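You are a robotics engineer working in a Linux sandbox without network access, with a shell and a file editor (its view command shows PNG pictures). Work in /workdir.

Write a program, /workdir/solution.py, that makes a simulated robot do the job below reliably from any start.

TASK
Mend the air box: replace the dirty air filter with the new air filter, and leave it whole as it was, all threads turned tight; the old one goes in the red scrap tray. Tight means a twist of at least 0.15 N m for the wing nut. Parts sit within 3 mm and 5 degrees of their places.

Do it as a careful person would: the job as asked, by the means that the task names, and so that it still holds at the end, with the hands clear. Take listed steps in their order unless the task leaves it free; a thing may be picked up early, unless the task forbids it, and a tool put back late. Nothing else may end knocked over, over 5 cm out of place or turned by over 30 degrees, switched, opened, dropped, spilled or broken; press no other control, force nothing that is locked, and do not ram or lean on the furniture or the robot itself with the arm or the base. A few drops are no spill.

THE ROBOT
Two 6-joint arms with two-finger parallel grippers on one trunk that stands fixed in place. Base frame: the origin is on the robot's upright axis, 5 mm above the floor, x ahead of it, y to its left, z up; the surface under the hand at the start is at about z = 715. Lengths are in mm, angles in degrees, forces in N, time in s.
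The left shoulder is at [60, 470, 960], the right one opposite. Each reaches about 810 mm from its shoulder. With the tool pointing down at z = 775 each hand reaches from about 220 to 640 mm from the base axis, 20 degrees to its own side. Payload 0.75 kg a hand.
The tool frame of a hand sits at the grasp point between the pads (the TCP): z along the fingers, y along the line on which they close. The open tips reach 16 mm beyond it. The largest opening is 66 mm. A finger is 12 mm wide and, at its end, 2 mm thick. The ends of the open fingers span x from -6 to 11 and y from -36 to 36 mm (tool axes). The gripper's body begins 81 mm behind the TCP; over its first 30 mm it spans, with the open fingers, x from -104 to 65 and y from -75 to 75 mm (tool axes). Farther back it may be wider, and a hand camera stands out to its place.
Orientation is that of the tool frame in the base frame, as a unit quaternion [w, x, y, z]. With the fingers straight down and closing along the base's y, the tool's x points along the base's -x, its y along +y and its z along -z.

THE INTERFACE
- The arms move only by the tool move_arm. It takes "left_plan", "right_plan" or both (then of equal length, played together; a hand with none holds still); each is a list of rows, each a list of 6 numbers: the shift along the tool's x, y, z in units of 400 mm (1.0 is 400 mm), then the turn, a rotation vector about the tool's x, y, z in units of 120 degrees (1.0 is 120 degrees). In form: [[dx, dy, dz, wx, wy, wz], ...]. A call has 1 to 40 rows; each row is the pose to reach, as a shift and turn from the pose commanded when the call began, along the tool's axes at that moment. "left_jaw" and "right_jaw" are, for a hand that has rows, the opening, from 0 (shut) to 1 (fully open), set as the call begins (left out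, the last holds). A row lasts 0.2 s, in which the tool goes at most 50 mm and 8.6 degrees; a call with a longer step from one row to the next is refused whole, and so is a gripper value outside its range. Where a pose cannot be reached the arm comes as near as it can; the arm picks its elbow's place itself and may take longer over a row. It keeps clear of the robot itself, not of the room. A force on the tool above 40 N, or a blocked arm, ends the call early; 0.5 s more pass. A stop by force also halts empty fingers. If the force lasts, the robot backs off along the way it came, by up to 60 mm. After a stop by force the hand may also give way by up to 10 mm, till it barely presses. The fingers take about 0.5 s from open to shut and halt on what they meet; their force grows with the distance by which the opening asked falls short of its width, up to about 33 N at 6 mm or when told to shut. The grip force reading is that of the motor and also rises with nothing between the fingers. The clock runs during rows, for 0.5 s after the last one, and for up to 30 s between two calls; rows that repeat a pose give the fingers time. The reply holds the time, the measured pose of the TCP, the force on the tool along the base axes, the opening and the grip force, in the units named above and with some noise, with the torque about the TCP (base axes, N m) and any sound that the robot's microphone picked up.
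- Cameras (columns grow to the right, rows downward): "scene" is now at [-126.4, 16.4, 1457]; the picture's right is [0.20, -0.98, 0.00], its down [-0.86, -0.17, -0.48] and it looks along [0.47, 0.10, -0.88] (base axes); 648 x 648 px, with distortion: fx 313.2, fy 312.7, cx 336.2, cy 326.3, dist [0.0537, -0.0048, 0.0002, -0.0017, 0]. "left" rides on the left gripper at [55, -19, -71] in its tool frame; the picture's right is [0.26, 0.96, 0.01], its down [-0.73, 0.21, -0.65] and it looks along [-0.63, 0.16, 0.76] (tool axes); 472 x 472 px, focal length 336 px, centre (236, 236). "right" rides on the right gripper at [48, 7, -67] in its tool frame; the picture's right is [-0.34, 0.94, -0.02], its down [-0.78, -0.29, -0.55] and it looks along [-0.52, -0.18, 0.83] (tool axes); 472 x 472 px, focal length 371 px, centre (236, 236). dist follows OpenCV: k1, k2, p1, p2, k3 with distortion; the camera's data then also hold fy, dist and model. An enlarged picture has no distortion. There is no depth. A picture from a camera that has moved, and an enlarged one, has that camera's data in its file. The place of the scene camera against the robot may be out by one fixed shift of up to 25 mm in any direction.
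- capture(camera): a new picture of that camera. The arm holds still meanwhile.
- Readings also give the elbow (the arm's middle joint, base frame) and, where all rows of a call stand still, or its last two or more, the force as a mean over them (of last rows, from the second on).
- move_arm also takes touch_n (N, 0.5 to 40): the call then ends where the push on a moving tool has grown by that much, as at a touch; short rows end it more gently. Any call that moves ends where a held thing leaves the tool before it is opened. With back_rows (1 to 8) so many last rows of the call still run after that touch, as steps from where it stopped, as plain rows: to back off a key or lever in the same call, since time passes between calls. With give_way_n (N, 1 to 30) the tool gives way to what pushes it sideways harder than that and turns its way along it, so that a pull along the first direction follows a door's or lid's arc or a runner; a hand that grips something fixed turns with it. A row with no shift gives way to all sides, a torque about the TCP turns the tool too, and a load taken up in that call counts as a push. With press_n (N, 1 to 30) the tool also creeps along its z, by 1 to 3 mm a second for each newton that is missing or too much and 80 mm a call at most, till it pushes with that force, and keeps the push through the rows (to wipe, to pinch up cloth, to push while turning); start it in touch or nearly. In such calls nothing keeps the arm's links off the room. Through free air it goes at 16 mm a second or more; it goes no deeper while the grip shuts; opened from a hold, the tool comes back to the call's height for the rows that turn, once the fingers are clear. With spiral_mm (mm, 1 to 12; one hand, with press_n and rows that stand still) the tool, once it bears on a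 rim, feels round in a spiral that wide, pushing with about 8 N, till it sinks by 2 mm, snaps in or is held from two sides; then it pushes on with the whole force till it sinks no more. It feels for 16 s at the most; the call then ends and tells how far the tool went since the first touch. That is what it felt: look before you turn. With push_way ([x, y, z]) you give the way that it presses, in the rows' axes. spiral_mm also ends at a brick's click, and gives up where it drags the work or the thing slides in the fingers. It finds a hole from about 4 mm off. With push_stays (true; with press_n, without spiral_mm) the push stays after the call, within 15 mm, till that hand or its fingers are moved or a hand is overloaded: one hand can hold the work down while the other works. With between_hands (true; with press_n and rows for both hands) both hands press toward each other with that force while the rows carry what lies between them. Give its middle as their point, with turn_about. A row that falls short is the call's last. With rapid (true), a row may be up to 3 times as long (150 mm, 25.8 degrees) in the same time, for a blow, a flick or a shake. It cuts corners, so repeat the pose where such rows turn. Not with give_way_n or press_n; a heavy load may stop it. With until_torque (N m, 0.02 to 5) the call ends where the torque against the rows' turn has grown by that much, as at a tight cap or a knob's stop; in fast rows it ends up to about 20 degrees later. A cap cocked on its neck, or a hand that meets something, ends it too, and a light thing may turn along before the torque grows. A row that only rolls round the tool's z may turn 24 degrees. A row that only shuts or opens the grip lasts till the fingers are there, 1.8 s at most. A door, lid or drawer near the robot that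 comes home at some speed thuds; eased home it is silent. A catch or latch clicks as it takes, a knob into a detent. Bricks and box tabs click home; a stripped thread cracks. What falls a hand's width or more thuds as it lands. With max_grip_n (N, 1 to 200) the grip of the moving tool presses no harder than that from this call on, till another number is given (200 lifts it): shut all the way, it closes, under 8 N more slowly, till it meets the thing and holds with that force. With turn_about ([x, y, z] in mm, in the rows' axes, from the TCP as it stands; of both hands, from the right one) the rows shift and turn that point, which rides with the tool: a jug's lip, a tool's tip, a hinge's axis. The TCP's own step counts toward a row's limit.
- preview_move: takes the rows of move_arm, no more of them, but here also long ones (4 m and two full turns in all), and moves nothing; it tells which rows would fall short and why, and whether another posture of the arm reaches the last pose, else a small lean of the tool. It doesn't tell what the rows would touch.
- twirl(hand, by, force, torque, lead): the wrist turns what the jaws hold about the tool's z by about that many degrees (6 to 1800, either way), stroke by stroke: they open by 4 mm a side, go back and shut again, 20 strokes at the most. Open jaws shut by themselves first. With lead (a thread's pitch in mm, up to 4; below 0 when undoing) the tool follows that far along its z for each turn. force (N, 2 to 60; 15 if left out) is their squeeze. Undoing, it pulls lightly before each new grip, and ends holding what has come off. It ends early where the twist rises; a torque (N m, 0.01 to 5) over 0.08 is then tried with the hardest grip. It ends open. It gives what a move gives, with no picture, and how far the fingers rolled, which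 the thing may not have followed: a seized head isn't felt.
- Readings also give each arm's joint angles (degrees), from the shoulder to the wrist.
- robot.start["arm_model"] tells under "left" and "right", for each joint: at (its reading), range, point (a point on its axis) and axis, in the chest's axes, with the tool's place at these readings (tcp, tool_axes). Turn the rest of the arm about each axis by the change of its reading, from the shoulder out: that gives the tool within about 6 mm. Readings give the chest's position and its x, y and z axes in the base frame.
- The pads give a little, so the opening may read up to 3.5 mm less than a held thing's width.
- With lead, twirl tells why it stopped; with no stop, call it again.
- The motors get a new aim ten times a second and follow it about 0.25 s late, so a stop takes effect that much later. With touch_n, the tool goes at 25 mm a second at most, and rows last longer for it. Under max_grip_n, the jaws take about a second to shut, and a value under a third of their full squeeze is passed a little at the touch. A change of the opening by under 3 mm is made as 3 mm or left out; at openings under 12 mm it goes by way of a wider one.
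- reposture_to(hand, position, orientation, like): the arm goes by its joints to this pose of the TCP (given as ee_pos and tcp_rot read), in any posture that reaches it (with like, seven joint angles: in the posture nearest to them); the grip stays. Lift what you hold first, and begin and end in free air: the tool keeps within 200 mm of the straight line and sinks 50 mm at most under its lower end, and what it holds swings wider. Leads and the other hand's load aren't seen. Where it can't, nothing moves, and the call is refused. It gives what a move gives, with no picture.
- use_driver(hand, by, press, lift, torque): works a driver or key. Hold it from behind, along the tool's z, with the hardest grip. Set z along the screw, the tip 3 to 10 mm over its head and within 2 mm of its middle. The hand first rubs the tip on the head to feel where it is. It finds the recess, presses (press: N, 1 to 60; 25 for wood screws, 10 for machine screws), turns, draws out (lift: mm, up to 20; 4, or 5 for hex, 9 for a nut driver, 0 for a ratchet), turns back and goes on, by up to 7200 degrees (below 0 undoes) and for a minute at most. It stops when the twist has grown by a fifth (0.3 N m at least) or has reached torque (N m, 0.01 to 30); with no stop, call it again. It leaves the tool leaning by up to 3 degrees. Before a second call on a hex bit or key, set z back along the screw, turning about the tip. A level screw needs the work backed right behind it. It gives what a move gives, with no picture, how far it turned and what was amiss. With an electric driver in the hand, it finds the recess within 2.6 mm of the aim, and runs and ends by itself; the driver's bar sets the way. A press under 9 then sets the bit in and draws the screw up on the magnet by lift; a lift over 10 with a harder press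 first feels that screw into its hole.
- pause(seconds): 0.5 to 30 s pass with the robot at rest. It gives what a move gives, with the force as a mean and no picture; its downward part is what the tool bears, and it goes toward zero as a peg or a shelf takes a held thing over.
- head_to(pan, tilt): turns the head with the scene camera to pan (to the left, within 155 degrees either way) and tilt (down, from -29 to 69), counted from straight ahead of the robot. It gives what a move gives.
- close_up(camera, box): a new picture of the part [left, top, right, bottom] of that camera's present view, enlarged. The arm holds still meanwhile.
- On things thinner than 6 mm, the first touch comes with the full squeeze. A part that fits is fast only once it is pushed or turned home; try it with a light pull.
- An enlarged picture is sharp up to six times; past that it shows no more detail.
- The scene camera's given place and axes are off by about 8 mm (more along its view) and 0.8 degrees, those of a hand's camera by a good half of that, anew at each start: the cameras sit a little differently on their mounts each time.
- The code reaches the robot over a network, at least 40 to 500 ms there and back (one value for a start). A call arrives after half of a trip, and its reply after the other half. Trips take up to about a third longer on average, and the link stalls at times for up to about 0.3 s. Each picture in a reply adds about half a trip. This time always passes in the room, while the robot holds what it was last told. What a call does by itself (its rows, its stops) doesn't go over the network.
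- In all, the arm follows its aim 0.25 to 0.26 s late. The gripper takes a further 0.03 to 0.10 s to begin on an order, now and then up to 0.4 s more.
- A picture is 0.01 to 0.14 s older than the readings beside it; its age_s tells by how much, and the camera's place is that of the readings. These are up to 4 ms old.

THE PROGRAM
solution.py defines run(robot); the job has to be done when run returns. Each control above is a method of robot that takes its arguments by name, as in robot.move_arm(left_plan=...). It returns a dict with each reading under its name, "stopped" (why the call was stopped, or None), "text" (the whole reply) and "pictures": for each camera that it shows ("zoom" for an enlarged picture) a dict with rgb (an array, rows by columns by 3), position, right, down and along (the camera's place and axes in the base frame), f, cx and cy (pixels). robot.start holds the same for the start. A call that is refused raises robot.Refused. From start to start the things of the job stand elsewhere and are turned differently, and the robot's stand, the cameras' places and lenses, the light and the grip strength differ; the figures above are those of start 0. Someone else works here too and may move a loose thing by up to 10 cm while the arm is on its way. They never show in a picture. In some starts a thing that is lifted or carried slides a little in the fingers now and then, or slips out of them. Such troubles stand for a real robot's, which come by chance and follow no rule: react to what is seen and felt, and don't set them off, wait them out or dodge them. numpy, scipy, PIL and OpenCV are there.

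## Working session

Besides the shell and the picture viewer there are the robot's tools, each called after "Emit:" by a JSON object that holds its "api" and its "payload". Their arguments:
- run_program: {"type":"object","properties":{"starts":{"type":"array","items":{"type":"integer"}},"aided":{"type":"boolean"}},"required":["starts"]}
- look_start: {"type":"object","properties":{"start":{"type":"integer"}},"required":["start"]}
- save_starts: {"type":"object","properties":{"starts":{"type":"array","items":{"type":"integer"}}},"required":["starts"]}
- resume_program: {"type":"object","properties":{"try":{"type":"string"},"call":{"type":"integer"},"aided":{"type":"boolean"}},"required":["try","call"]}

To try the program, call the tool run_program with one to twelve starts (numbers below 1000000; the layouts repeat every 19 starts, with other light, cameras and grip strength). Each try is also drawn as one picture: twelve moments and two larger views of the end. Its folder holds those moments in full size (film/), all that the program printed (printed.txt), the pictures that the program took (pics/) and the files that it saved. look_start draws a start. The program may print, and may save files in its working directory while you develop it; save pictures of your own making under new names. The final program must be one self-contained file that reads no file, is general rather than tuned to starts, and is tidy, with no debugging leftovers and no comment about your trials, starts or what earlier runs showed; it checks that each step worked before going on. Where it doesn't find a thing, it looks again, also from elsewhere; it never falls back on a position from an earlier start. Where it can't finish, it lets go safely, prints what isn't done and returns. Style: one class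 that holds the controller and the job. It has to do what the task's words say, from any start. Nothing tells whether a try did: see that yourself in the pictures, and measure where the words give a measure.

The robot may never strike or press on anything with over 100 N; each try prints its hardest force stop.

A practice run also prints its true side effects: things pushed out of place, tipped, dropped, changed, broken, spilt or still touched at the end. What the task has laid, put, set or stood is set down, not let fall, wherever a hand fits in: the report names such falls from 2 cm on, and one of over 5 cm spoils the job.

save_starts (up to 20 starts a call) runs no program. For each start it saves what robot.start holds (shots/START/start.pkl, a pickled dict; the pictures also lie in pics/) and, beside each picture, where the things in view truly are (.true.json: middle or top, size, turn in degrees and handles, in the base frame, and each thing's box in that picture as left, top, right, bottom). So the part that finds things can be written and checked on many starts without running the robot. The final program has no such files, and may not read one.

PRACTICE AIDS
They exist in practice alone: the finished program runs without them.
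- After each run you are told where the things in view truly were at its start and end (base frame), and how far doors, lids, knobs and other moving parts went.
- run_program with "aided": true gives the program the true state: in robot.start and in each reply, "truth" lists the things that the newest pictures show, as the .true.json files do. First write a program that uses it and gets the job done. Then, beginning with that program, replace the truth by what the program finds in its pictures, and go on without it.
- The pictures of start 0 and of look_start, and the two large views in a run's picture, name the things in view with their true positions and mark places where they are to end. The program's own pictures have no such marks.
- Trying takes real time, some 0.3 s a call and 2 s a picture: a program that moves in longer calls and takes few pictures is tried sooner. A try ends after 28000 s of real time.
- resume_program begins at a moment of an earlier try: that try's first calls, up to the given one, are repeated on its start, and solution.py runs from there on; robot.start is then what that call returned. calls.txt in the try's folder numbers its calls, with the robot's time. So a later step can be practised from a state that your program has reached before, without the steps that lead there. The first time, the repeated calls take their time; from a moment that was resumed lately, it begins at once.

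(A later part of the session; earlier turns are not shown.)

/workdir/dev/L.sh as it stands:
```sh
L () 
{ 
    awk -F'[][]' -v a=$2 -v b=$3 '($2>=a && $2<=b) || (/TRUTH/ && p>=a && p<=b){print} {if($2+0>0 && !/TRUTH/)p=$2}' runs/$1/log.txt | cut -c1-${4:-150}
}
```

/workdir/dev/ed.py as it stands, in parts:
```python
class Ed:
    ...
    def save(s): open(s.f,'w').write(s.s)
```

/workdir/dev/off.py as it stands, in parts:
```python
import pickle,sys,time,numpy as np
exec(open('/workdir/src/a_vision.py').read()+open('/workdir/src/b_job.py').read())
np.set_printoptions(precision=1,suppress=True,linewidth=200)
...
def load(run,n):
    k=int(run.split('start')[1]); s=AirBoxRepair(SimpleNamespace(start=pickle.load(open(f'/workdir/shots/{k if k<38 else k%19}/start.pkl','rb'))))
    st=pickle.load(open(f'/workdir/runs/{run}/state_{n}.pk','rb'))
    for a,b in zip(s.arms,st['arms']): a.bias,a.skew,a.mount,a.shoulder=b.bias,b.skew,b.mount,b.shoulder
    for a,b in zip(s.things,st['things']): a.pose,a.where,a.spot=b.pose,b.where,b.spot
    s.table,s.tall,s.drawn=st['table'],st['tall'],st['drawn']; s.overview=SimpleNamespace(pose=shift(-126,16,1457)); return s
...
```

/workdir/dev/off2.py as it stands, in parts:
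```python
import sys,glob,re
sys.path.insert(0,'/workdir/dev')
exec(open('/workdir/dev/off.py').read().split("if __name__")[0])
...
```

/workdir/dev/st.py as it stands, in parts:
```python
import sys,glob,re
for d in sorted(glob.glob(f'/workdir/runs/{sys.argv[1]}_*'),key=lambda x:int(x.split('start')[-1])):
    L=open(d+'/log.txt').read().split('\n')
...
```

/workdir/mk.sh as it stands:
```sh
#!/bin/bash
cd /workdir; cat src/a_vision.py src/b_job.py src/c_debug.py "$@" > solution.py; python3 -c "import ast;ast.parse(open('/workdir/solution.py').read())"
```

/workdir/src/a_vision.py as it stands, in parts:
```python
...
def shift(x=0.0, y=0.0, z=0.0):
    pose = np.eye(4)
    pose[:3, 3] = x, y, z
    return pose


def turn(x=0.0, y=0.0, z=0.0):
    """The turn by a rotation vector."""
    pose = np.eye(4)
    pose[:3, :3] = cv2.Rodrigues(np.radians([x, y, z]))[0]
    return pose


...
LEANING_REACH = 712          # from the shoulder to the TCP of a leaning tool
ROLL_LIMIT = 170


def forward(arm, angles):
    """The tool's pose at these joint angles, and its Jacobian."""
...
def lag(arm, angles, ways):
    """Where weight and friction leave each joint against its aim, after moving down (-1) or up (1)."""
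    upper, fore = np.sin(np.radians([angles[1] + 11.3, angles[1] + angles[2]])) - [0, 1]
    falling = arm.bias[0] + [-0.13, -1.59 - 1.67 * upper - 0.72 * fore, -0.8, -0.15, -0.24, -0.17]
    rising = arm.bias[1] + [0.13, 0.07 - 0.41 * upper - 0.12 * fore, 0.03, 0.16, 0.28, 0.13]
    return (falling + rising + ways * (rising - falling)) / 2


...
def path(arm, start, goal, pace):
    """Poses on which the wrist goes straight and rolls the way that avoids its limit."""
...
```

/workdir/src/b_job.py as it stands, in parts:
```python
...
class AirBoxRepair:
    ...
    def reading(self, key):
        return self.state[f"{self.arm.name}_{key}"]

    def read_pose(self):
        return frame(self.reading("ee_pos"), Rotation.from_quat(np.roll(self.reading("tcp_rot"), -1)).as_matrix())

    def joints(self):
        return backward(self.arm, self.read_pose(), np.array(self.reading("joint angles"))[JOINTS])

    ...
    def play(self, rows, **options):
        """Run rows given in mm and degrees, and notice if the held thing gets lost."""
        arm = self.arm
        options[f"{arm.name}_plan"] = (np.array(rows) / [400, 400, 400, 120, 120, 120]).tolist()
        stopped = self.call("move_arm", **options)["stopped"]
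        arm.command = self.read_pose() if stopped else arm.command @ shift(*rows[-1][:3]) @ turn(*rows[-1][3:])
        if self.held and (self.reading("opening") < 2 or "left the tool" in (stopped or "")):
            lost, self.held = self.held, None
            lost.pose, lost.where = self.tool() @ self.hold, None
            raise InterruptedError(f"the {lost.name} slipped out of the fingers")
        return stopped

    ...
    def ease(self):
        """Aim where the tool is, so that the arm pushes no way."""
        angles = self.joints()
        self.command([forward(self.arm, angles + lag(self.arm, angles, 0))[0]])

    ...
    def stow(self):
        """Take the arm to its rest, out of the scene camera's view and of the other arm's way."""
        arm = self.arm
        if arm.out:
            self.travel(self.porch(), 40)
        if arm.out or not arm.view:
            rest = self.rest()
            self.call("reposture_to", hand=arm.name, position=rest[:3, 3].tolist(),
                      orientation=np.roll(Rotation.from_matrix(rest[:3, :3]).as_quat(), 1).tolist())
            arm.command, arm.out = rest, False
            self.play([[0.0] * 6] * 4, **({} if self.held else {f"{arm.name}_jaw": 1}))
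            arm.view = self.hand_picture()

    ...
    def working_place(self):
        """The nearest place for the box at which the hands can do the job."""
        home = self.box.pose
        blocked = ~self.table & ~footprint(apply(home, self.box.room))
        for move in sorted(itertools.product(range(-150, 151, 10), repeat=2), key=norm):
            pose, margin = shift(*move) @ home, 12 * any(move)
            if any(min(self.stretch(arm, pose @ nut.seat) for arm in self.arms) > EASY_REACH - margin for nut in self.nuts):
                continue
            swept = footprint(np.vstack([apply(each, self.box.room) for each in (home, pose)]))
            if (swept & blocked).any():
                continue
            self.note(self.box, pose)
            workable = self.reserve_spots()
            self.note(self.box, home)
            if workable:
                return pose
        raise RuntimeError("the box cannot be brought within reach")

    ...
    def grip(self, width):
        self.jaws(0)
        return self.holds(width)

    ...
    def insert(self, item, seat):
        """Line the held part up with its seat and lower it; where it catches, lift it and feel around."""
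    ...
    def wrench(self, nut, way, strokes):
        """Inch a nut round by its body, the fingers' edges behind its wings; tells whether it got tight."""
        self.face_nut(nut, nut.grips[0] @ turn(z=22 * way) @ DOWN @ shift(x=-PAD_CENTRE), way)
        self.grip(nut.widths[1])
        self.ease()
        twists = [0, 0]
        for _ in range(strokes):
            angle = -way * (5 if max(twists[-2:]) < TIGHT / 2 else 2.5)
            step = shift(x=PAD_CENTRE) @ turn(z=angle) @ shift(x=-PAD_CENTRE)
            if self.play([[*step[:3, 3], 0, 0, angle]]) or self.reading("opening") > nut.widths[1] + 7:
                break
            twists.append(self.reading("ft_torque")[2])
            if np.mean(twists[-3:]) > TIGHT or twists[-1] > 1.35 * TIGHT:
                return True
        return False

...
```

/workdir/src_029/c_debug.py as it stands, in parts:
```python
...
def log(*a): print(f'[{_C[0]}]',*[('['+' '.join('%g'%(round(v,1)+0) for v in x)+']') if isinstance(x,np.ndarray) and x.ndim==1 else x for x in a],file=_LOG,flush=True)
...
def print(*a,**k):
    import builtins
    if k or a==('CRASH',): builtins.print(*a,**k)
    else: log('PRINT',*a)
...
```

```bash
cd /workdir && . dev/L.sh; grep -n 'screw_on\|wrench\|working_place' runs/030_start35/log.txt | cut -c1-120; L 030_start35 1010 1237 170 | grep -v 'registered\|wfit\|watch' | awk '/play W/{n++; if(n%5) next} {print}' | head -90
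```

```text
18:[40]   working_place [428.7 89 716.2 99.8 0] [428.7 89 716.2 99.8 0] [None, array([360., -70., 135.]), array([410., 2
30:[57] wrench first wing nut 1 8 left t 96.6
86:[210] wrench second wing nut 1 8 left t 301.1
372:[756] screw_on first wing nut left t 1019.1
403:[857] wrench first wing nut -1 26 left t 1201.6
517:[970] screw_on second wing nut left t 1326.2
552:[1081] wrench second wing nut -1 26 left t 1512.5
563:[1107] wrench second wing nut -1 26 left t 1541.4
598:[1150] wrench second wing nut -1 26 left t 1584.7
631:[1199] wrench second wing nut -1 26 left t 1630.7
[1012]   settle poor [-1.2 -0.5 -0.3 0.2 0.1 0]
[1015]   spin -180 q6 -168.2 o 29.6 T 0.05 F [-21.7, 26.7, 0.5] [437.1 24.1 820.1]
[1018]   #304 sight_secondnu l q 0.95 [438 23.3 799.7 51.6 0.1] chg [-0.5 0.2 0.2 -0.1 -0.1 -0.1] 
[1024]   spin -180 q6 -167.6 o 29.6 T 0.07 F [-7.2, 8.9, -1.0] [437.9 23.7 820.6]
[1027]   #305 sight_secondnu l q 0.97 [438.3 23.7 798.9 -128.7 0.1] chg [-0.2 0.1 -0.1 0 -0.1 -1.1] 
[1032]   spin -180 q6 -168.1 o 29.6 T 0.05 F [-17.2, 21.3, -8.9] [437.7 24.2 818.2]
[1035]   #306 sight_secondnu l q 0.95 [438.1 23.7 798.8 51.1 0.1] chg [-0.3 0.1 0.4 -0.1 -0.1 -0.7] 
[1038]   settle poor [0.1 0.4 -1.8 0 -0.1 0]
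[1041]   spin -180 q6 -168.6 o 29.6 T 0.05 F [-8.6, 10.4, -0.4] [438.5 23.8 820.5]
[1044]   #307 sight_secondnu l q 0.95 [438.8 23.7 798.1 -128.9 0.1] chg [-0.4 0.1 -0.3 -0.1 0 -0.4] 
[1049]   spin -180 q6 -168.6 o 29.6 T 0.04 F [5.5, -9.7, 0.4] [438.2 24.3 817.7]
[1052]   #308 sight_secondnu l q 0.96 [438.6 23.8 797.7 51.4 0.1] chg [-0.4 0.1 0.2 0 -0.1 -0.2] 
[1055]   spin -90 q6 -78.5 o 29.6 T 0.05 F [-11.9, 14.9, -1.4] [438.7 23.5 817.6]
[1056]   spin -90 q6 -168.3 o 29.6 T 0.04 F [-4.7, 4.1, 0.3] [438.9 23.5 817.4]
[1059]   #309 sight_secondnu l q 0.95 [438.7 23.4 797.3 -128.3 0.1] chg [-0.6 0.3 0 -0.1 -0.1 0] 
[1063]   spin -90 q6 -78.0 o 29.6 T 0.05 F [4.8, -5.7, 6.8] [438.6 23.4 817.2]
[1064]   spin -90 q6 -168.3 o 29.6 T 0.06 F [5.7, -7.1, -2.1] [438.5 23.9 817.1]
[1067]   #310 sight_secondnu l q 0.95 [438.7 23.8 796.7 52.1 0.1] chg [-0.3 0 -0.4 -0.1 -0.1 0.2] 
[1071]   spin -90 q6 -77.1 o 29.6 T 0.05 F [-13.2, 15.9, -7.1] [438.7 23.7 817]
[1072]   spin -90 q6 -167.2 o 29.6 T 0.07 F [7.8, -8.6, 1.9] [438.7 23.9 816.7]
[1075]   #311 sight_secondnu l q 0.93 [438.7 24 796.3 -127.9 0.1] chg [-0.3 0.2 -0.4 0 0 -0.6] 
[1080]   TEXT stopped in row 6 (left hand): the torque grew by the amount asked; the commanded pose is now the measured one ['stopped in row 6 (left hand): the torque gre
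[1081]   spin -90 q6 -2.0 o 29.6 T -0.13 F [-11.0, 14.7, -13.2] [439.4 23.4 817.3]
[1081] wrench second wing nut -1 26 left t 1512.5
[1084]   #312 sight_secondnu l q 0.86 [438.7 23.9 795.9 -143 0] chg [-0.1 -0.3 -0.5 0 0 -1.1] 
[1091]   settle poor [-2.1 -2.7 -12.3 1.1 -0.6 -0.1]
[1092]   grip 2.2 32.8 [447.4 26.3 826.5]
[1096]   TEXT stopped in row 1 (left hand): the held thing left the tool; the commanded pose is now the measured one ['stopped in row 1 (left hand): the held thing left t
[1099]   #313 sight_secondnu l q 0.96 [441.5 20.7 795.5 -150.8 0.1] chg [2.9 -3.2 -0.4 0 -0.1 -7.8] 
[1106]   TEXT stopped in row 3 (left hand): the torque grew by the amount asked; the commanded pose is now the measured one ['stopped in row 3 (left hand): the torque gre
[1107]   spin -79 q6 -12.7 o 29.6 T -0.23 F [16.7, -21.2, 1.7] [440.8 21.3 816]
[1107] wrench second wing nut -1 26 left t 1541.4
[1110]   #314 sight_secondnu l q 0.91 [441 20.7 795.6 -151.7 0] chg [0.3 -0.3 0.1 0 0 0.8] 
[1112]   settle poor [-0.1 -0.6 -8.7 0.7 -0.5 -1]
[1113]   grip 6.0 32.9 [445.9 21.6 822.9]
[1116]   play W o 0.0 T 0.01 F [-9.4, 10.9, -2.3] [439.9 22.5 824.6]
[1121]   play W o 0.0 T 0.03 F [-14.4, 17.7, -1.0] [442.9 18.9 834.8]
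[1126]   play W o 0.0 T 0.02 F [-14.7, 18.7, -1.9] [443 20.2 832.9]
[1131]   play W o 0.0 T 0.05 F [-7.1, 8.3, -2.3] [443.5 19.7 833.1]
[1136]   play W o 0.0 T 0.04 F [10.3, -12.5, 2.0] [443.9 19.6 833.6]
[1143]   #315 sight_secondnu l q 0.27 [445.2 19.5 794.6 160.8 0] chg [4.2 -1.2 -1 0 0 -47.5] 
[1143]   #316 sight_secondnu l q 0.94 [457.3 9.6 795.2 -151.2 0] chg [16.3 -11.1 -0.4 0 0 0.5] 
[1146]   settle poor [-3.2 0.3 -7.4 -0.3 -1.1 -0.8]
[1149]   TEXT stopped in row 3 (left hand): the held thing left the tool; the commanded pose is now the measured one ['stopped in row 3 (left hand): the held thing left t
[1150]   spin -79 q6 -14.0 o 0.0 T 0.04 F [-7.9, 9.5, -3.9] [457.3 5.4 828.9]
[1150] wrench second wing nut -1 26 left t 1584.7
[1153]   #317 sight_secondnu l q 0.86 [456.4 10.1 795.9 -152.1 0] chg [-1 3.3 -4.8 0 0 2.2] 
[1159]   settle poor [-1.2 -1.8 -7.3 0.6 -0.5 0]
[1160]   grip 0.0 25.7 [460.6 10.9 825.1]
[1162]   play W o 0.0 T 0.0 F [-11.4, 13.2, -2.4] [456.1 9.3 828.7]
[1167]   play W o 0.0 T 0.06 F [1.9, -1.9, -0.3] [455.8 11.1 828.4]
[1172]   play W o 0.0 T 0.03 F [-12.3, 14.5, -3.1] [456.6 10.3 829.9]
[1177]   play W o 0.0 T 0.01 F [-8.7, 10.1, -1.3] [457.1 9.9 831]
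[1182]   play W o 0.0 T 0.0 F [5.6, -7.3, -0.2] [456.4 10.9 826.5]
[1187]   play W o 0.0 T 0.02 F [20.5, -22.7, 0.8] [456.8 11.1 824.2]
[1190]   #318 sight_secondnu l q 0.93 [462.4 5.3 795.3 -150.3 0] chg [6.1 -4.8 -0.6 0 0 1.8] 
[1198]   TEXT stopped in row 3 (left hand): the torque grew by the amount asked; the commanded pose is now the measured one ['stopped in row 3 (left hand): the torque gre
[1199]   spin -80 q6 -12.4 o 29.2 T 0.0 F [5.0, -4.2, -2.0] [461.2 6.9 814.3]
[1199] wrench second wing nut -1 26 left t 1630.7
[1202]   #319 sight_secondnu l q 0.90 [461.7 5.6 795.6 -152 0] chg [-0.7 0.1 0.5 0 0 0.1] 
[1210]   settle poor [-1.4 0.5 -1 0 -0.2 0]
[1211]   grip 11.9 33.0 [465.5 7.4 814.3]
[1217]   play W o 12.4 T 0.37 F [-18.6, 23.0, -6.9] [458.9 7.2 814]
[1224]   #320 sight_airbox l q 0.52 [438.4 69.2 722.6 105.2 0.7] chg [8.5 -17.5 7.7 0.1 -0.7 4.7] 
[1224] find second wing nut left t 1654.6
[1237]   #327 seek_secondnu slr q 0.96 [459.8 8.1 795.1 -160.2 0.4] chg [-1.9 2.6 -0.5 -0.1 -0.4 -8.2] 
[1237]   find box [-0.4 0.3 -5.8 95.1 0.4] true [0.7 0.5 -6.9 -85 0]
[1237] persist left t 1662.6
[1237] PRINT The new filter is in, the box is shut and tight, and the dirty filter is in the scrap tray.
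[1237] END real 1794 cpu 119
```

View /workdir/runs/030_start35/film.png

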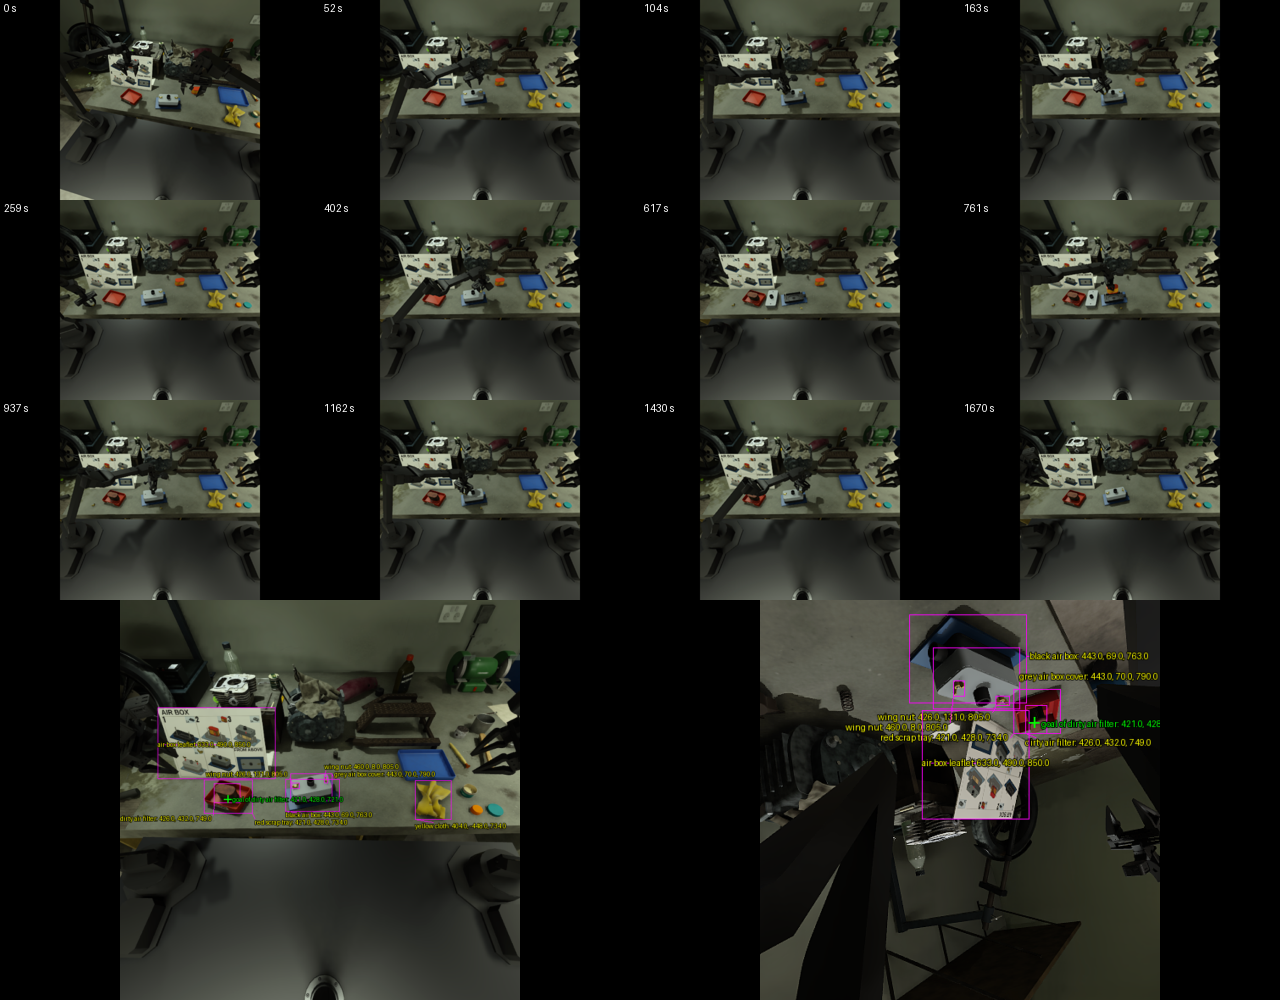

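```bash
cd /workdir && cat dev/tr.py; python3 dev/tr.py 030_start35 1060 1200; sed -n '1080,1098p' runs/030_start35/calls.txt | cut -c1-200
```

```text
import pickle,sys,numpy as np
f=lambda v,k=2:' '.join(('%'+'%d.%df'%(k+3,k))%x for x in v)
for r in pickle.load(open(f'/workdir/runs/{sys.argv[1]}/trace.pk','rb')):
    if int(sys.argv[2])<=r['c']<=int(sys.argv[3]):
        J=[1,2,4]
        print(r['c'],r['by'][:6],'q',f(r['q1'][J],0),'want',f((r['qt']-r['q0'])[J]),'got',f((r['q1']-r['q0'])[J]),'aim-q',f((r['qa']-r['q1'])[J]),'b',f(r['bias'][:,[1,2]].ravel(),1),'miss',f(r['miss'],1),'F',f(r['F'],0))
1060 settle q  60  38  82 want  0.19 -0.64  0.31 got  0.19 -0.54  0.23 aim-q -0.39 -0.94  0.21 b -0.1 -0.0 -0.1 -0.2 miss  0.2  0.4 -0.5 F -19  21   1
1068 settle q  60  39  82 want  0.19 -0.76  0.35 got  0.05 -0.42  0.15 aim-q -0.24 -1.22  0.37 b -0.1 -0.1 -0.1 -0.2 miss -0.1  0.4 -0.3 F -18  20   0
1076 settle q  60  39  81 want  0.04  0.23 -0.19 got -0.16  0.85 -0.74 aim-q -0.13 -0.88  0.47 b -0.0 -0.2 -0.0 -0.3 miss -0.8 -0.3 -1.3 F   4  -6   4
1077 settle q  60  38  82 want  0.19 -0.62  0.55 got  0.35 -1.01  0.88 aim-q -0.39 -0.77  0.04 b  0.0 -0.4  0.1 -0.6 miss  0.1 -0.0  0.4 F -18  20  -0
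1085 settle q  60  37  82 want  1.05 -0.12 -0.20 got -0.07 -0.54 -0.35 aim-q  0.81 -0.55  0.25 b -0.0 -0.2  0.0 -0.5 miss  2.9 -4.1 13.7 F -17  18  -0
1086 settle q  60  37  83 want  1.12  0.43  0.15 got  0.18  0.30  0.48 aim-q  0.90 -0.24 -0.08 b  0.1  0.0  0.3 -0.4 miss  1.1 -1.3 10.3 F -18  22  -1
1087 settle q  60  37  82 want  0.94  0.13 -0.33 got -0.12  0.34 -0.67 aim-q  1.30 -0.52  0.43 b  0.2  0.0  0.6 -0.3 miss  1.8 -2.3  9.8 F   5  -6   4
1088 settle q  60  36  82 want  1.06 -0.21  0.33 got  0.27 -0.70  0.01 aim-q  1.29 -0.31  0.49 b  0.3 -0.0  0.8 -0.4 miss  3.2 -4.0 10.7 F   4  -4   4
1089 settle q  60  37  82 want  0.79  0.49  0.33 got  0.35  0.76  0.04 aim-q  1.21 -0.57  0.60 b  0.5  0.2  1.1 -0.3 miss  0.6 -0.8  3.1 F   4  -5   4
1090 settle q  61  37  83 want  0.44 -0.26  0.28 got  0.50 -0.71  0.73 aim-q  0.91 -0.18  0.00 b  0.5  0.2  1.3 -0.5 miss -0.5 -0.7  1.7 F -18  22  -0
1091 settle q  60  37  82 want -0.06  0.45 -0.44 got -1.16  0.25 -0.40 aim-q -1.54 -0.13  0.24 b  0.5  0.4  1.3 -0.4 miss  2.7 -2.1 12.3 F  20 -24  -2
1100 settle q  61  36  83 want  1.46 -0.70 -0.22 got  1.52 -0.80 -0.04 aim-q  0.89 -0.33  0.10 b  0.5  0.4  1.3 -0.4 miss  0.5  0.9 -0.1 F -18  22   1
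1101 settle q  61  35  83 want -0.06  0.10 -0.18 got -0.52 -0.35  0.07 aim-q -2.19  0.14 -0.06 b  0.5  0.4  1.2 -0.3 miss  2.4 -0.7  7.1 F  -2   1  -6
1102 settle q  61  36  83 want  0.46  0.45 -0.26 got  0.16  0.77 -0.64 aim-q  1.31 -0.44  0.47 b  0.7  0.5  1.3 -0.1 miss  0.7 -0.4  1.4 F  -3   3   3
1103 settle q  61  36  83 want  0.30 -0.32  0.38 got  0.21 -0.12  0.06 aim-q  1.24 -0.56  0.56 b  0.8  0.4  1.5 -0.3 miss  0.5 -0.3 -0.1 F  -1   1   4
1111 settle q  63  33  85 want  1.26 -1.77  0.43 got  1.66 -2.30  1.07 aim-q  0.79  0.08 -0.26 b  0.8  0.3  1.5 -0.3 miss -0.8  0.8 -1.4 F -19  22   1
1112 settle q  61  35  83 want -0.40  0.53 -0.64 got -2.00  2.02 -1.40 aim-q -0.86 -1.69  0.96 b  0.7  0.6  1.3 -0.2 miss  0.1 -0.6  8.7 F  21 -24  -2
1144 settle q  65  28  84 want  4.16 -5.74 -0.61 got  4.63 -6.43  0.11 aim-q  0.53  0.48 -0.52 b  0.7  0.6  1.3 -0.2 miss -0.6  0.9 -1.4 F -19  21   0
1145 settle q  65  27  84 want -0.48  0.69 -0.72 got -0.29 -1.34  0.50 aim-q -2.77  1.97 -1.29 b  0.6  0.9  1.1 -0.1 miss  2.1 -2.0  8.8 F  -4   2  -7
1146 settle q  64  30  82 want -0.19  2.03 -1.22 got -1.15  2.55 -1.90 aim-q -1.70 -0.31  0.34 b  0.5  1.0  1.1  0.2 miss  1.6 -2.3  7.6 F  20 -24  -3
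1154 settle q  65  29  83 want  1.88 -0.75  0.71 got  1.87 -0.74  0.71 aim-q  0.76  0.16 -0.13 b  0.5  1.0  1.1  0.2 miss -1.6 -1.4  0.1 F -18  21   2
1155 settle q  65  28  83 want  0.02 -0.01 -0.00 got  0.22 -0.40 -0.01 aim-q -1.16  0.57 -0.23 b  0.6  1.0  1.1  0.2 miss  0.1 -1.2 -0.1 F  18 -22   3
1156 settle q  65  28  83 want -0.20  0.38  0.01 got -0.39 -0.19  0.42 aim-q -2.52  0.86 -0.65 b  0.5  1.0  1.0  0.2 miss  0.2 -1.4  5.0 F   2  -3  -7
1157 settle q  65  28  83 want  0.19  0.57 -0.42 got  0.30  0.37 -0.67 aim-q  0.64  0.73 -0.16 b  0.6  1.2  1.1  0.5 miss  0.5 -1.4 -0.1 F -11  13   2
1158 settle q  66  27  84 want -0.12  0.20  0.26 got  0.32 -1.34  1.20 aim-q -3.09  2.17 -1.10 b  0.6  1.2  1.0  0.6 miss  0.8 -1.2  3.5 F   8  -9  -5
1159 settle q  64  29  83 want -0.44  1.54 -0.94 got -1.20  1.66 -1.04 aim-q -2.08  0.77 -0.32 b  0.4  1.3  0.9  0.9 miss  1.1 -1.4  7.4 F  21 -25  -3
1191 settle q  65  29  82 want  2.27 -1.80 -0.99 got  2.33 -1.64 -0.79 aim-q  0.55  0.35 -0.63 b  0.4  1.3  0.9  0.9 miss -1.7  0.5 -1.6 F -17  21   2
1192 settle q  65  27  83 want -0.06 -0.17 -0.21 got -0.15 -1.97  0.74 aim-q -2.77  2.26 -1.47 b  0.4  1.2  0.9  0.8 miss  3.1 -2.1 10.7 F   2  -2  -5
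1193 settle q  65  29  81 want  0.09  1.81 -0.95 got  0.26  1.80 -1.47 aim-q  0.43  0.98 -0.26 b  0.4  1.5  0.9  0.9 miss -0.6 -2.4 -1.6 F  16 -18   9
1194 settle q  64  29  81 want -0.17  0.00  0.53 got -0.85  0.24  0.14 aim-q -2.17  0.63 -0.11 b  0.4  1.5  0.9  0.9 miss  1.1 -1.9  6.2 F   6  -8  -4
1195 settle q  65  29  82 want  0.68 -0.23  0.38 got  0.75 -0.17  0.41 aim-q  0.58  0.61 -0.34 b  0.6  1.5  1.0  0.9 miss -0.0  0.6 -1.0 F   5  -4   3
1080 1511.7 s move_arm
1081 1512.5 s move_arm
1082 1513.5 s move_arm
1083 1514.7 s move_arm
1084 1514.8 s capture
1085 1516.4 s move_arm
1086 1517.8 s move_arm
1087 1519.2 s move_arm
1088 1520.7 s move_arm
1089 1522.1 s move_arm
1090 1523.3 s move_arm
1091 1524.5 s move_arm
1092 1525.7 s move_arm
1093 1526.5 s move_arm
1094 1527.2 s move_arm
1095 1528.0 s move_arm
1096 1529.2 s move_arm
1097 1530.8 s move_arm
1098 1532.0 s move_arm
```

```bash
cd /workdir && cat > /tmp/t.py <<'EOF'
import pickle,sys,numpy as np,glob,re
f=lambda v,k=2:' '.join(('%'+'%d.%df'%(k+3,k))%x for x in v)
for d in sorted(glob.glob('/workdir/runs/030_*')):
    T=pickle.load(open(d+'/trace.pk','rb'))
    for l in open(d+'/log.txt'):
        if 'TEXT stopped' in l:
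            c=int(l[1:l.index(']')])
            pre=[r for r in T if r['c']<c][-1]; post=[r for r in T if r['c']>c][:6]
            print(d[-2:],c,l[38:62],'q',f(pre['q1'][1:3],0),'pre %.1f'%(pre['qa']-pre['q1'])[1],'| aim-q',f([(r['qa']-r['q1'])[1] for r in post],1),'| z',f([r['miss'][2] for r in post[:3]],1))
EOF
python3 /tmp/t.py; grep -h '^\[1080\]' runs/030_start35/log.txt
```

```text
21 509 and): the held thing lef q  53  57 pre -3.3 | aim-q -1.5 -0.3  0.1 -0.5 -0.4 -0.5 | z 13.0  9.8 -1.6
21 765 nd): the torque grew by  q  36  84 pre -0.9 | aim-q  0.8  1.0  0.8  0.9  0.8  1.0 | z 10.7 12.4 10.2
21 956 and): the torque grew by q  28  99 pre -0.5 | aim-q -1.2 -0.0  0.1  0.2  0.4  0.6 | z  2.8  2.7  3.1
23 724 nd): the torque grew by  q  57  43 pre -1.7 | aim-q -1.5  1.1  1.4  1.3  0.9  1.1 | z 14.4 14.6 12.3
23 920 nd): the torque grew by  q  46  65 pre -2.8 | aim-q  0.2  0.5  0.7  0.8  1.0  1.0 | z  4.9  5.7  5.7
23 942 nd): the held thing left q  45  65 pre -1.4 | aim-q  0.8 -1.7  0.7  0.7 -1.7  1.0 | z  0.7  4.3 -1.0
23 951 nd): the torque grew by  q  47  63 pre 0.7 | aim-q  0.7 -1.7  1.0  0.7 -1.5  0.7 | z -0.1  3.5  0.4
24 827 hand): the torque grew b q  55  49 pre -1.6 | aim-q -1.6  1.3  0.7  0.8  1.1  1.1 | z 16.5 14.9 10.1
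24 1021  hand): the torque grew  q  31  94 pre -0.2 | aim-q  0.6  0.7  0.8  0.8  1.0  1.0 | z  6.8  5.6  5.3
25 750 nd): the torque grew by  q  33  91 pre -2.5 | aim-q  0.8  1.1  0.9  0.8  0.5 -1.7 | z 10.2  7.0  5.0
25 997 and): the torque grew by q  33  90 pre -0.1 | aim-q -1.3 -0.1 -1.4 -1.3 | z  0.5  0.7  9.5
26 828 hand): the torque grew b q  54  49 pre -3.1 | aim-q -1.5  0.7  1.0  0.9  0.6  0.8 | z 18.5 11.6  9.1
26 1031  hand): the torque grew  q  35  86 pre -2.5 | aim-q -0.2 -0.1 -0.1 -1.5 -0.9 -0.0 | z  2.3  1.4  1.2
27 707 and): the torque grew by q  26 102 pre -1.4 | aim-q  0.8  0.9  1.0  0.9  1.1  1.0 | z  8.0  6.4  4.7
27 896 hand): the torque grew b q  41  76 pre -3.3 | aim-q  0.5  0.8  0.7  0.8  0.9  0.9 | z  9.6 11.5 11.0
28 779 and): the torque grew by q  30  94 pre -1.3 | aim-q -1.6  0.9  1.2  0.9  0.7 -0.6 | z  9.8  7.1  7.2
28 965 nd): the torque grew by  q  44  67 pre -0.2 | aim-q  0.1  0.2  0.4  0.6  0.8  0.8 | z  4.3  1.1  6.4
32 755 and): the torque grew by q  30  95 pre -0.2 | aim-q -1.7  0.8  0.8  0.8  0.9  0.9 | z  8.3  6.7  4.6
32 946 and): the torque grew by q  54  51 pre -0.2 | aim-q -1.7  0.8  0.9  1.0  0.9  0.9 | z 13.3  8.4 10.9
32 1009 hand): the force on the  q  39  79 pre -2.8 | aim-q -1.9 -1.3 -0.3 | z 13.5 12.8  6.7
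35 856 nd): the torque grew by  q  35  86 pre -1.6 | aim-q  0.7  0.9  0.9  1.1  0.9  0.6 | z  9.9  9.0  7.7
35 1080 and): the torque grew by q  60  38 pre -0.4 | aim-q  0.8  0.9  1.3  1.3  1.2  0.9 | z 13.7 10.3  9.8
35 1096 and): the held thing lef q  60  37 pre -1.5 | aim-q  0.9 -2.2  1.3  1.2  0.8 -0.9 | z -0.1  7.1  1.4
35 1106 and): the torque grew by q  61  36 pre 1.2 | aim-q  0.8 -0.9  0.5 -2.8 -1.7  0.8 | z -1.4  8.7 -1.4
35 1149 and): the held thing lef q  64  30 pre -1.7 | aim-q  0.8 -1.2 -2.5  0.6 -3.1 -2.1 | z  0.1 -0.1  5.0
35 1198 and): the torque grew by q  65  29 pre 0.6 | aim-q  0.7  0.8  0.7  1.1  1.3  1.6 | z  0.9  0.7  1.2
37 818 and): the torque grew by q  30  97 pre -0.2 | aim-q -1.4  0.8  0.6  0.7 -1.9 -2.3 | z 10.4  7.8  3.6
37 1041 and): the torque grew by q  55  50 pre -3.3 | aim-q  1.0  1.0  0.7  0.5  0.5 -1.0 | z 13.2 17.1  5.2
[1080]   TEXT stopped in row 6 (left hand): the torque grew by the amount asked; the commanded pose is now the measured one ['stopped in row 6 (left hand): the torque grew by the amount asked; the commanded pose is now the measured one']
```

```bash
cd /workdir && cat > dev/stopoff.py <<'EOF'
import pickle,sys,numpy as np,glob,re
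sys.path.insert(0,'/workdir/src')
from a_vision import *
f=lambda v,k=2:' '.join(('%'+'%d.%df'%(k+3,k))%x for x in v)
A=SimpleNamespace(bias=np.zeros((2,6)))
import warnings; warnings.simplefilter('ignore')
def res(R):
    o=[]
    for r in R:
        d=r['q1']-r['q0']; w=np.sign(d); ok=(abs(d)>.12)&(np.sign(r['qt']-r['q0'])==w)
        o.append(np.where(ok,r['qa']-r['q1']-lag(A,r['q1'],w),np.nan))
    return np.nanmedian(o,0) if o else np.full(6,np.nan)
for d in sorted(glob.glob(f'/workdir/runs/{sys.argv[1]}_*')):
    T=pickle.load(open(d+'/trace.pk','rb'))
    rep=[int(l.split()[0]) for l in open(d+'/calls.txt') if 'reposture' in l]+[9999]
    last=0
    for l in open(d+'/log.txt'):
        if 'TEXT stopped' in l:
            c=int(l[1:l.index(']')]); e=min(x for x in rep if x>c)
            if e==last: continue
            last=e
            arm=[r for r in T if r['c']<c][-1]['arm']; U=[r for r in T if r['arm']==arm]
            pre=[r for r in U if r['c']<c][-30:]; post=[r for r in U if c<r['c']<e]; nxt=[r for r in U if r['c']>e][:20]
            print(d[-2:],'%4d'%c,'q',f(pre[-1]['q1'][1:3],0),'lag0',f(lag(A,pre[-1]['q1'],0)[1:3],1),'| post',f(res(post)-res(pre),1),'| next',f((res(nxt)-res(pre))[1:3],1))
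EOF
python3 dev/stopoff.py 030
```

```text
21  509 q  53  57 lag0 -1.7 -0.4 | post -0.3  1.7  0.1  0.5  0.1 -0.3 | next  0.0  0.2
21  765 q  36  84 lag0 -1.5 -0.4 | post -0.3  1.7 -0.5  0.3  0.4 -0.7 | next  nan  nan
21  956 q  28  99 lag0 -1.3 -0.4 | post -0.3  1.4 -0.1  0.2  0.3  0.5 | next  nan  nan
23  724 q  57  43 lag0 -1.7 -0.4 | post  0.0  1.2  0.1  0.2  0.1 -0.4 | next -0.3  0.4
23  920 q  46  65 lag0 -1.6 -0.4 | post  0.1  0.9  0.6 -0.1 -0.4 -0.9 | next  nan  nan
24  827 q  55  49 lag0 -1.7 -0.4 | post  0.0  1.2  0.3 -0.1  0.2  1.4 | next  0.1  0.2
24 1021 q  31  94 lag0 -1.4 -0.4 | post  0.1  0.9  0.5  0.2 -0.3  0.8 | next  0.0 -0.1
25  750 q  33  91 lag0 -1.4 -0.4 | post  0.0  0.9  0.3  0.0  0.1 -0.9 | next  nan  nan
25  997 q  33  90 lag0 -1.4 -0.4 | post -0.1  0.9 -0.2  0.1 -0.3  0.4 | next  nan  nan
26  828 q  54  49 lag0 -1.7 -0.4 | post  0.0  1.6 -0.0 -0.1  0.3  0.4 | next  0.2  0.1
26 1031 q  35  86 lag0 -1.5 -0.4 | post  0.2  1.0  0.3 -0.1 -0.0  0.8 | next -0.1 -0.2
27  707 q  26 102 lag0 -1.3 -0.4 | post -0.2  1.1 -0.0  0.1 -0.2 -0.5 | next  nan  nan
27  896 q  41  76 lag0 -1.5 -0.4 | post -0.2  1.6 -0.2  0.2  0.3 -0.2 | next  nan  nan
28  779 q  30  94 lag0 -1.4 -0.4 | post -0.1  0.9  0.3  0.2 -0.0 -0.9 | next  0.0  0.2
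28  965 q  44  67 lag0 -1.6 -0.4 | post -0.2  1.1  0.5  0.3 -0.2 -0.6 | next  nan  nan
32  755 q  30  95 lag0 -1.4 -0.4 | post  0.1  1.0  0.0  0.0  0.3 -0.5 | next  0.1 -0.2
32  946 q  54  51 lag0 -1.7 -0.4 | post -0.1  1.2  0.3 -0.1  0.2 -0.4 | next -0.0  0.2
32 1009 q  39  79 lag0 -1.5 -0.4 | post  0.1  1.5 -0.3  0.4  0.5  0.2 | next  nan  nan
35  856 q  35  86 lag0 -1.5 -0.4 | post -0.1  1.3  0.1 -0.2  0.1 -0.9 | next  0.1  0.1
35 1080 q  60  38 lag0 -1.7 -0.4 | post -0.2  1.0  0.9  0.2 -0.1 -0.6 | next  nan  nan
37  818 q  30  97 lag0 -1.4 -0.4 | post -0.0  0.8  0.3  0.0 -0.3 -0.9 | next  0.0 -0.0
37 1041 q  55  50 lag0 -1.7 -0.4 | post -0.3  1.1  0.2  0.1 -0.2 -0.5 | next  0.1  0.1
```

```bash
cd /workdir && grep -h -A6 '\] wrench' runs/0{27,29,30}_*/log.txt | grep '  grip' | awk '{print int($3)}' | sort -n | uniq -c | tr '\n' ';'; echo; . dev/L.sh; L 030_start21 497 545 190 | grep -v 'registered\|wfit\|watch'; L 030_start26 425 450 190 | grep -v 'registered\|wfit\|watch'; L 030_start23 918 960 150 | grep -v 'TEXT'
```

```text
      1 0;      1 2;      1 5;      1 6;    100 11;
[497]   #122 sight_cover r q 0.98 [411.1 -38.4 719.3 90.3 0] chg [-0.1 -0.3 -0.2 0 0 0.1] 
[508] insert cover right t 712.2
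[509]   TEXT stopped in row 9 (right hand): the held thing left the tool; the commanded pose is now the measured one ['stopped in row 9 (right hand): the held thing left the tool; the comman
[509] !! transfer InterruptedError('the cover slipped out of the fingers') 
      TRUTH [('black air box', [277.0, -26.0, 766.0], -95.0, 0), ('new air filter', [277.0, -26.0, 762.0], 86.0, 0), ('grey air box cover', [381.0, -38.0, 753.0], -96.0, 0), ('wing nut', [42
[509] PRINT Starting over, as the cover slipped out of the fingers.
[512] find cover right t 718.9
[525]   #129 seek_cover slr q 0.06 [411.7 -39.5 782.5 90.2 0.7] chg [0.6 -1.1 0.4 -0.5 -0.4 -0.2] 
[531]   #130 seek_cover slr q 0.88 [376.9 -32.9 718.6 84.3 0.2] chg [1.7 -0.6 -0.2 -0.2 0.1 5.9] 4s
[531]   find astray [-4.3 -105.2 -40.2 -1.5 0.2] true [-2.9 -104.7 -40.4 -1 0]
[531] transfer cover box right t 728.0
[537]   route cover right lean 0 [272.2 -21 758.9 85.9 0] box
[538] close_in cover 66 right t 749.8
[540]   #137 sight_cover r q 0.97 [379.4 -33.5 719.4 84.2 0.1] chg [2.5 -0.6 0.8 0.3 0.1 -0.2] 
[542]   #138 sight_cover r q 0.97 [379.7 -34 719.2 84.2 0] chg [0.1 -0.3 -0.1 0 0 0] 
[426]   route dirty filter left lean 14 [674 260.4 722.2 1.7 0] tray
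[430]   #80 sight_scraptra l q 0.93 [675.8 255.7 719.6 77.8 3.5] chg [1.7 -4.7 1.4 2.7 -2.3 1] 
[430] close_in dirty filter 66 left t 608.0
[432]   #81 sight_dirtyfil l q 0.98 [390.7 58.2 718.6 44.7 0.6] chg [1.2 -2.6 1 0 0.5 0.2] 
[434]   #82 sight_dirtyfil l q 0.06 [389.9 57.3 718.7 45.1 0.1] chg [-2 -1.1 0.1 0.1 -0.1 0.4] 
[434]   #83 sight_dirtyfil l q 0.91 [449.8 75.4 717.6 44.2 0.7] chg [57.9 16.9 -1.1 -0.6 0.2 -0.5] 
[434] !! transfer InterruptedError('the dirty filter has moved') 
      TRUTH [('black air box', [401.0, -73.0, 762.0], -176.0, 0), ('new air filter', [437.0, -313.0, 744.0], -14.0, 0), ('grey air box cover', [522.0, -203.0, 749.0], 179.0, 0), ('wing nut',
[434] PRINT Starting over, as the dirty filter has moved.
[437] transfer dirty filter tray left t 618.7
[447]   route dirty filter left lean 14 [679 270.3 720.6 2.8 0] tray
[921]   spin -90 q6 15.3 o 29.6 T -0.1 F [-4.1, 5.0, -9.0] [343.9 20.4 817.9]
[921] wrench second wing nut -1 26 left t 1261.0
[924]   #264 sight_secondnu l q 0.81 [343.3 20.5 797.3 -136.3 0] chg [-0.1 -0.1 0 0 0 -0.3] 
[932]   settle poor [-1 -1.2 -7.8 0.6 -0.1 -0.1]
[933]   grip 5.3 32.5 [348.5 20.1 823.5]
[935]   play W o 5.7 T 0.29 F [3.1, -5.4, -1.3] [344.1 18.4 823.5]
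[936]   play W o 6.1 T 0.27 F [3.0, -6.1, -2.7] [343.9 18.5 823.5]
[937]   play W o 6.5 T 0.28 F [3.2, -6.0, -1.0] [343.7 18.6 823.5]
[938]   play W o 6.5 T 0.31 F [2.1, -5.2, -1.1] [343.6 18.7 823.5]
[939]   play W o 6.8 T 0.28 F [-1.7, 2.9, 0.1] [343.6 18.7 823.6]
[940]   play W o 6.8 T 0.35 F [-1.4, 2.1, -1.8] [343.4 18.9 823.6]
[941]   play W o 6.8 T 0.42 F [-5.5, 6.8, -3.5] [343.4 18.9 823.7]
[942]   play W o 0.0 T 0.04 F [1.0, -2.7, -1.4] [343.5 17.6 826.4]
[945]   #265 sight_secondnu l q 0.97 [344.6 14.7 797 -148.9 0.1] chg [1.3 -5.8 -0.3 0 -0.1 -12.6] 
[952]   spin -86 q6 1.4 o 29.6 T -0.24 F [-5.1, 10.6, -7.7] [344.1 15.5 816.1]
[952] wrench second wing nut -1 26 left t 1291.7
[955]   #266 sight_secondnu l q 0.88 [344 15.6 797.4 -148.6 0] chg [-0.1 0.4 0.2 0 0 1.7] 
```

```bash
cd /workdir && cat > /tmp/e.py <<'EOF'
import sys; sys.path.insert(0,'/workdir/dev')
from ed import Ed
e=Ed('a_vision.py')
e.rep('''ROLL_LIMIT = 170
''','''ROLL_LIMIT = 170
STOP_LAG = np.array([0, -1.2, -0.2, 0, 0, 0])  # the aim that a stopped arm keeps against its weight
''')
e.save()
e=Ed('b_job.py')
e.rep('''        arm.command = self.read_pose() if stopped else arm.command @ shift(*rows[-1][:3]) @ turn(*rows[-1][3:])
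''','''        arm.command = arm.command @ shift(*rows[-1][:3]) @ turn(*rows[-1][3:])
        if stopped:
            arm.command = forward(arm, self.joints() + STOP_LAG)[0]
''')
e.rep('''        self.grip(nut.widths[1])
        self.ease()
''','''        if not self.grip(nut.widths[1]):
            return False
        self.ease()
''')
e.rep('''            if self.play([[*step[:3, 3], 0, 0, angle]]) or self.reading("opening") > nut.widths[1] + 7:''',
'''            if self.play([[*step[:3, 3], 0, 0, angle]]) or abs(self.reading("opening") - nut.widths[1]) > 7:''')
e.rep('''            pose, margin = shift(*move) @ home, 12 * any(move)''','''            pose, margin = shift(*move) @ home, 12 if any(move) else 6''')
e.save()
EOF
python3 /tmp/e.py && ./mk.sh; grep -h 'play W' runs/030_*/log.txt | awk '{print int($5)}' | sort -n | uniq -c | tr '\n' ';'
```

```text
     53 0;      2 2;      1 5;      7 6;    262 11;    138 12;
```

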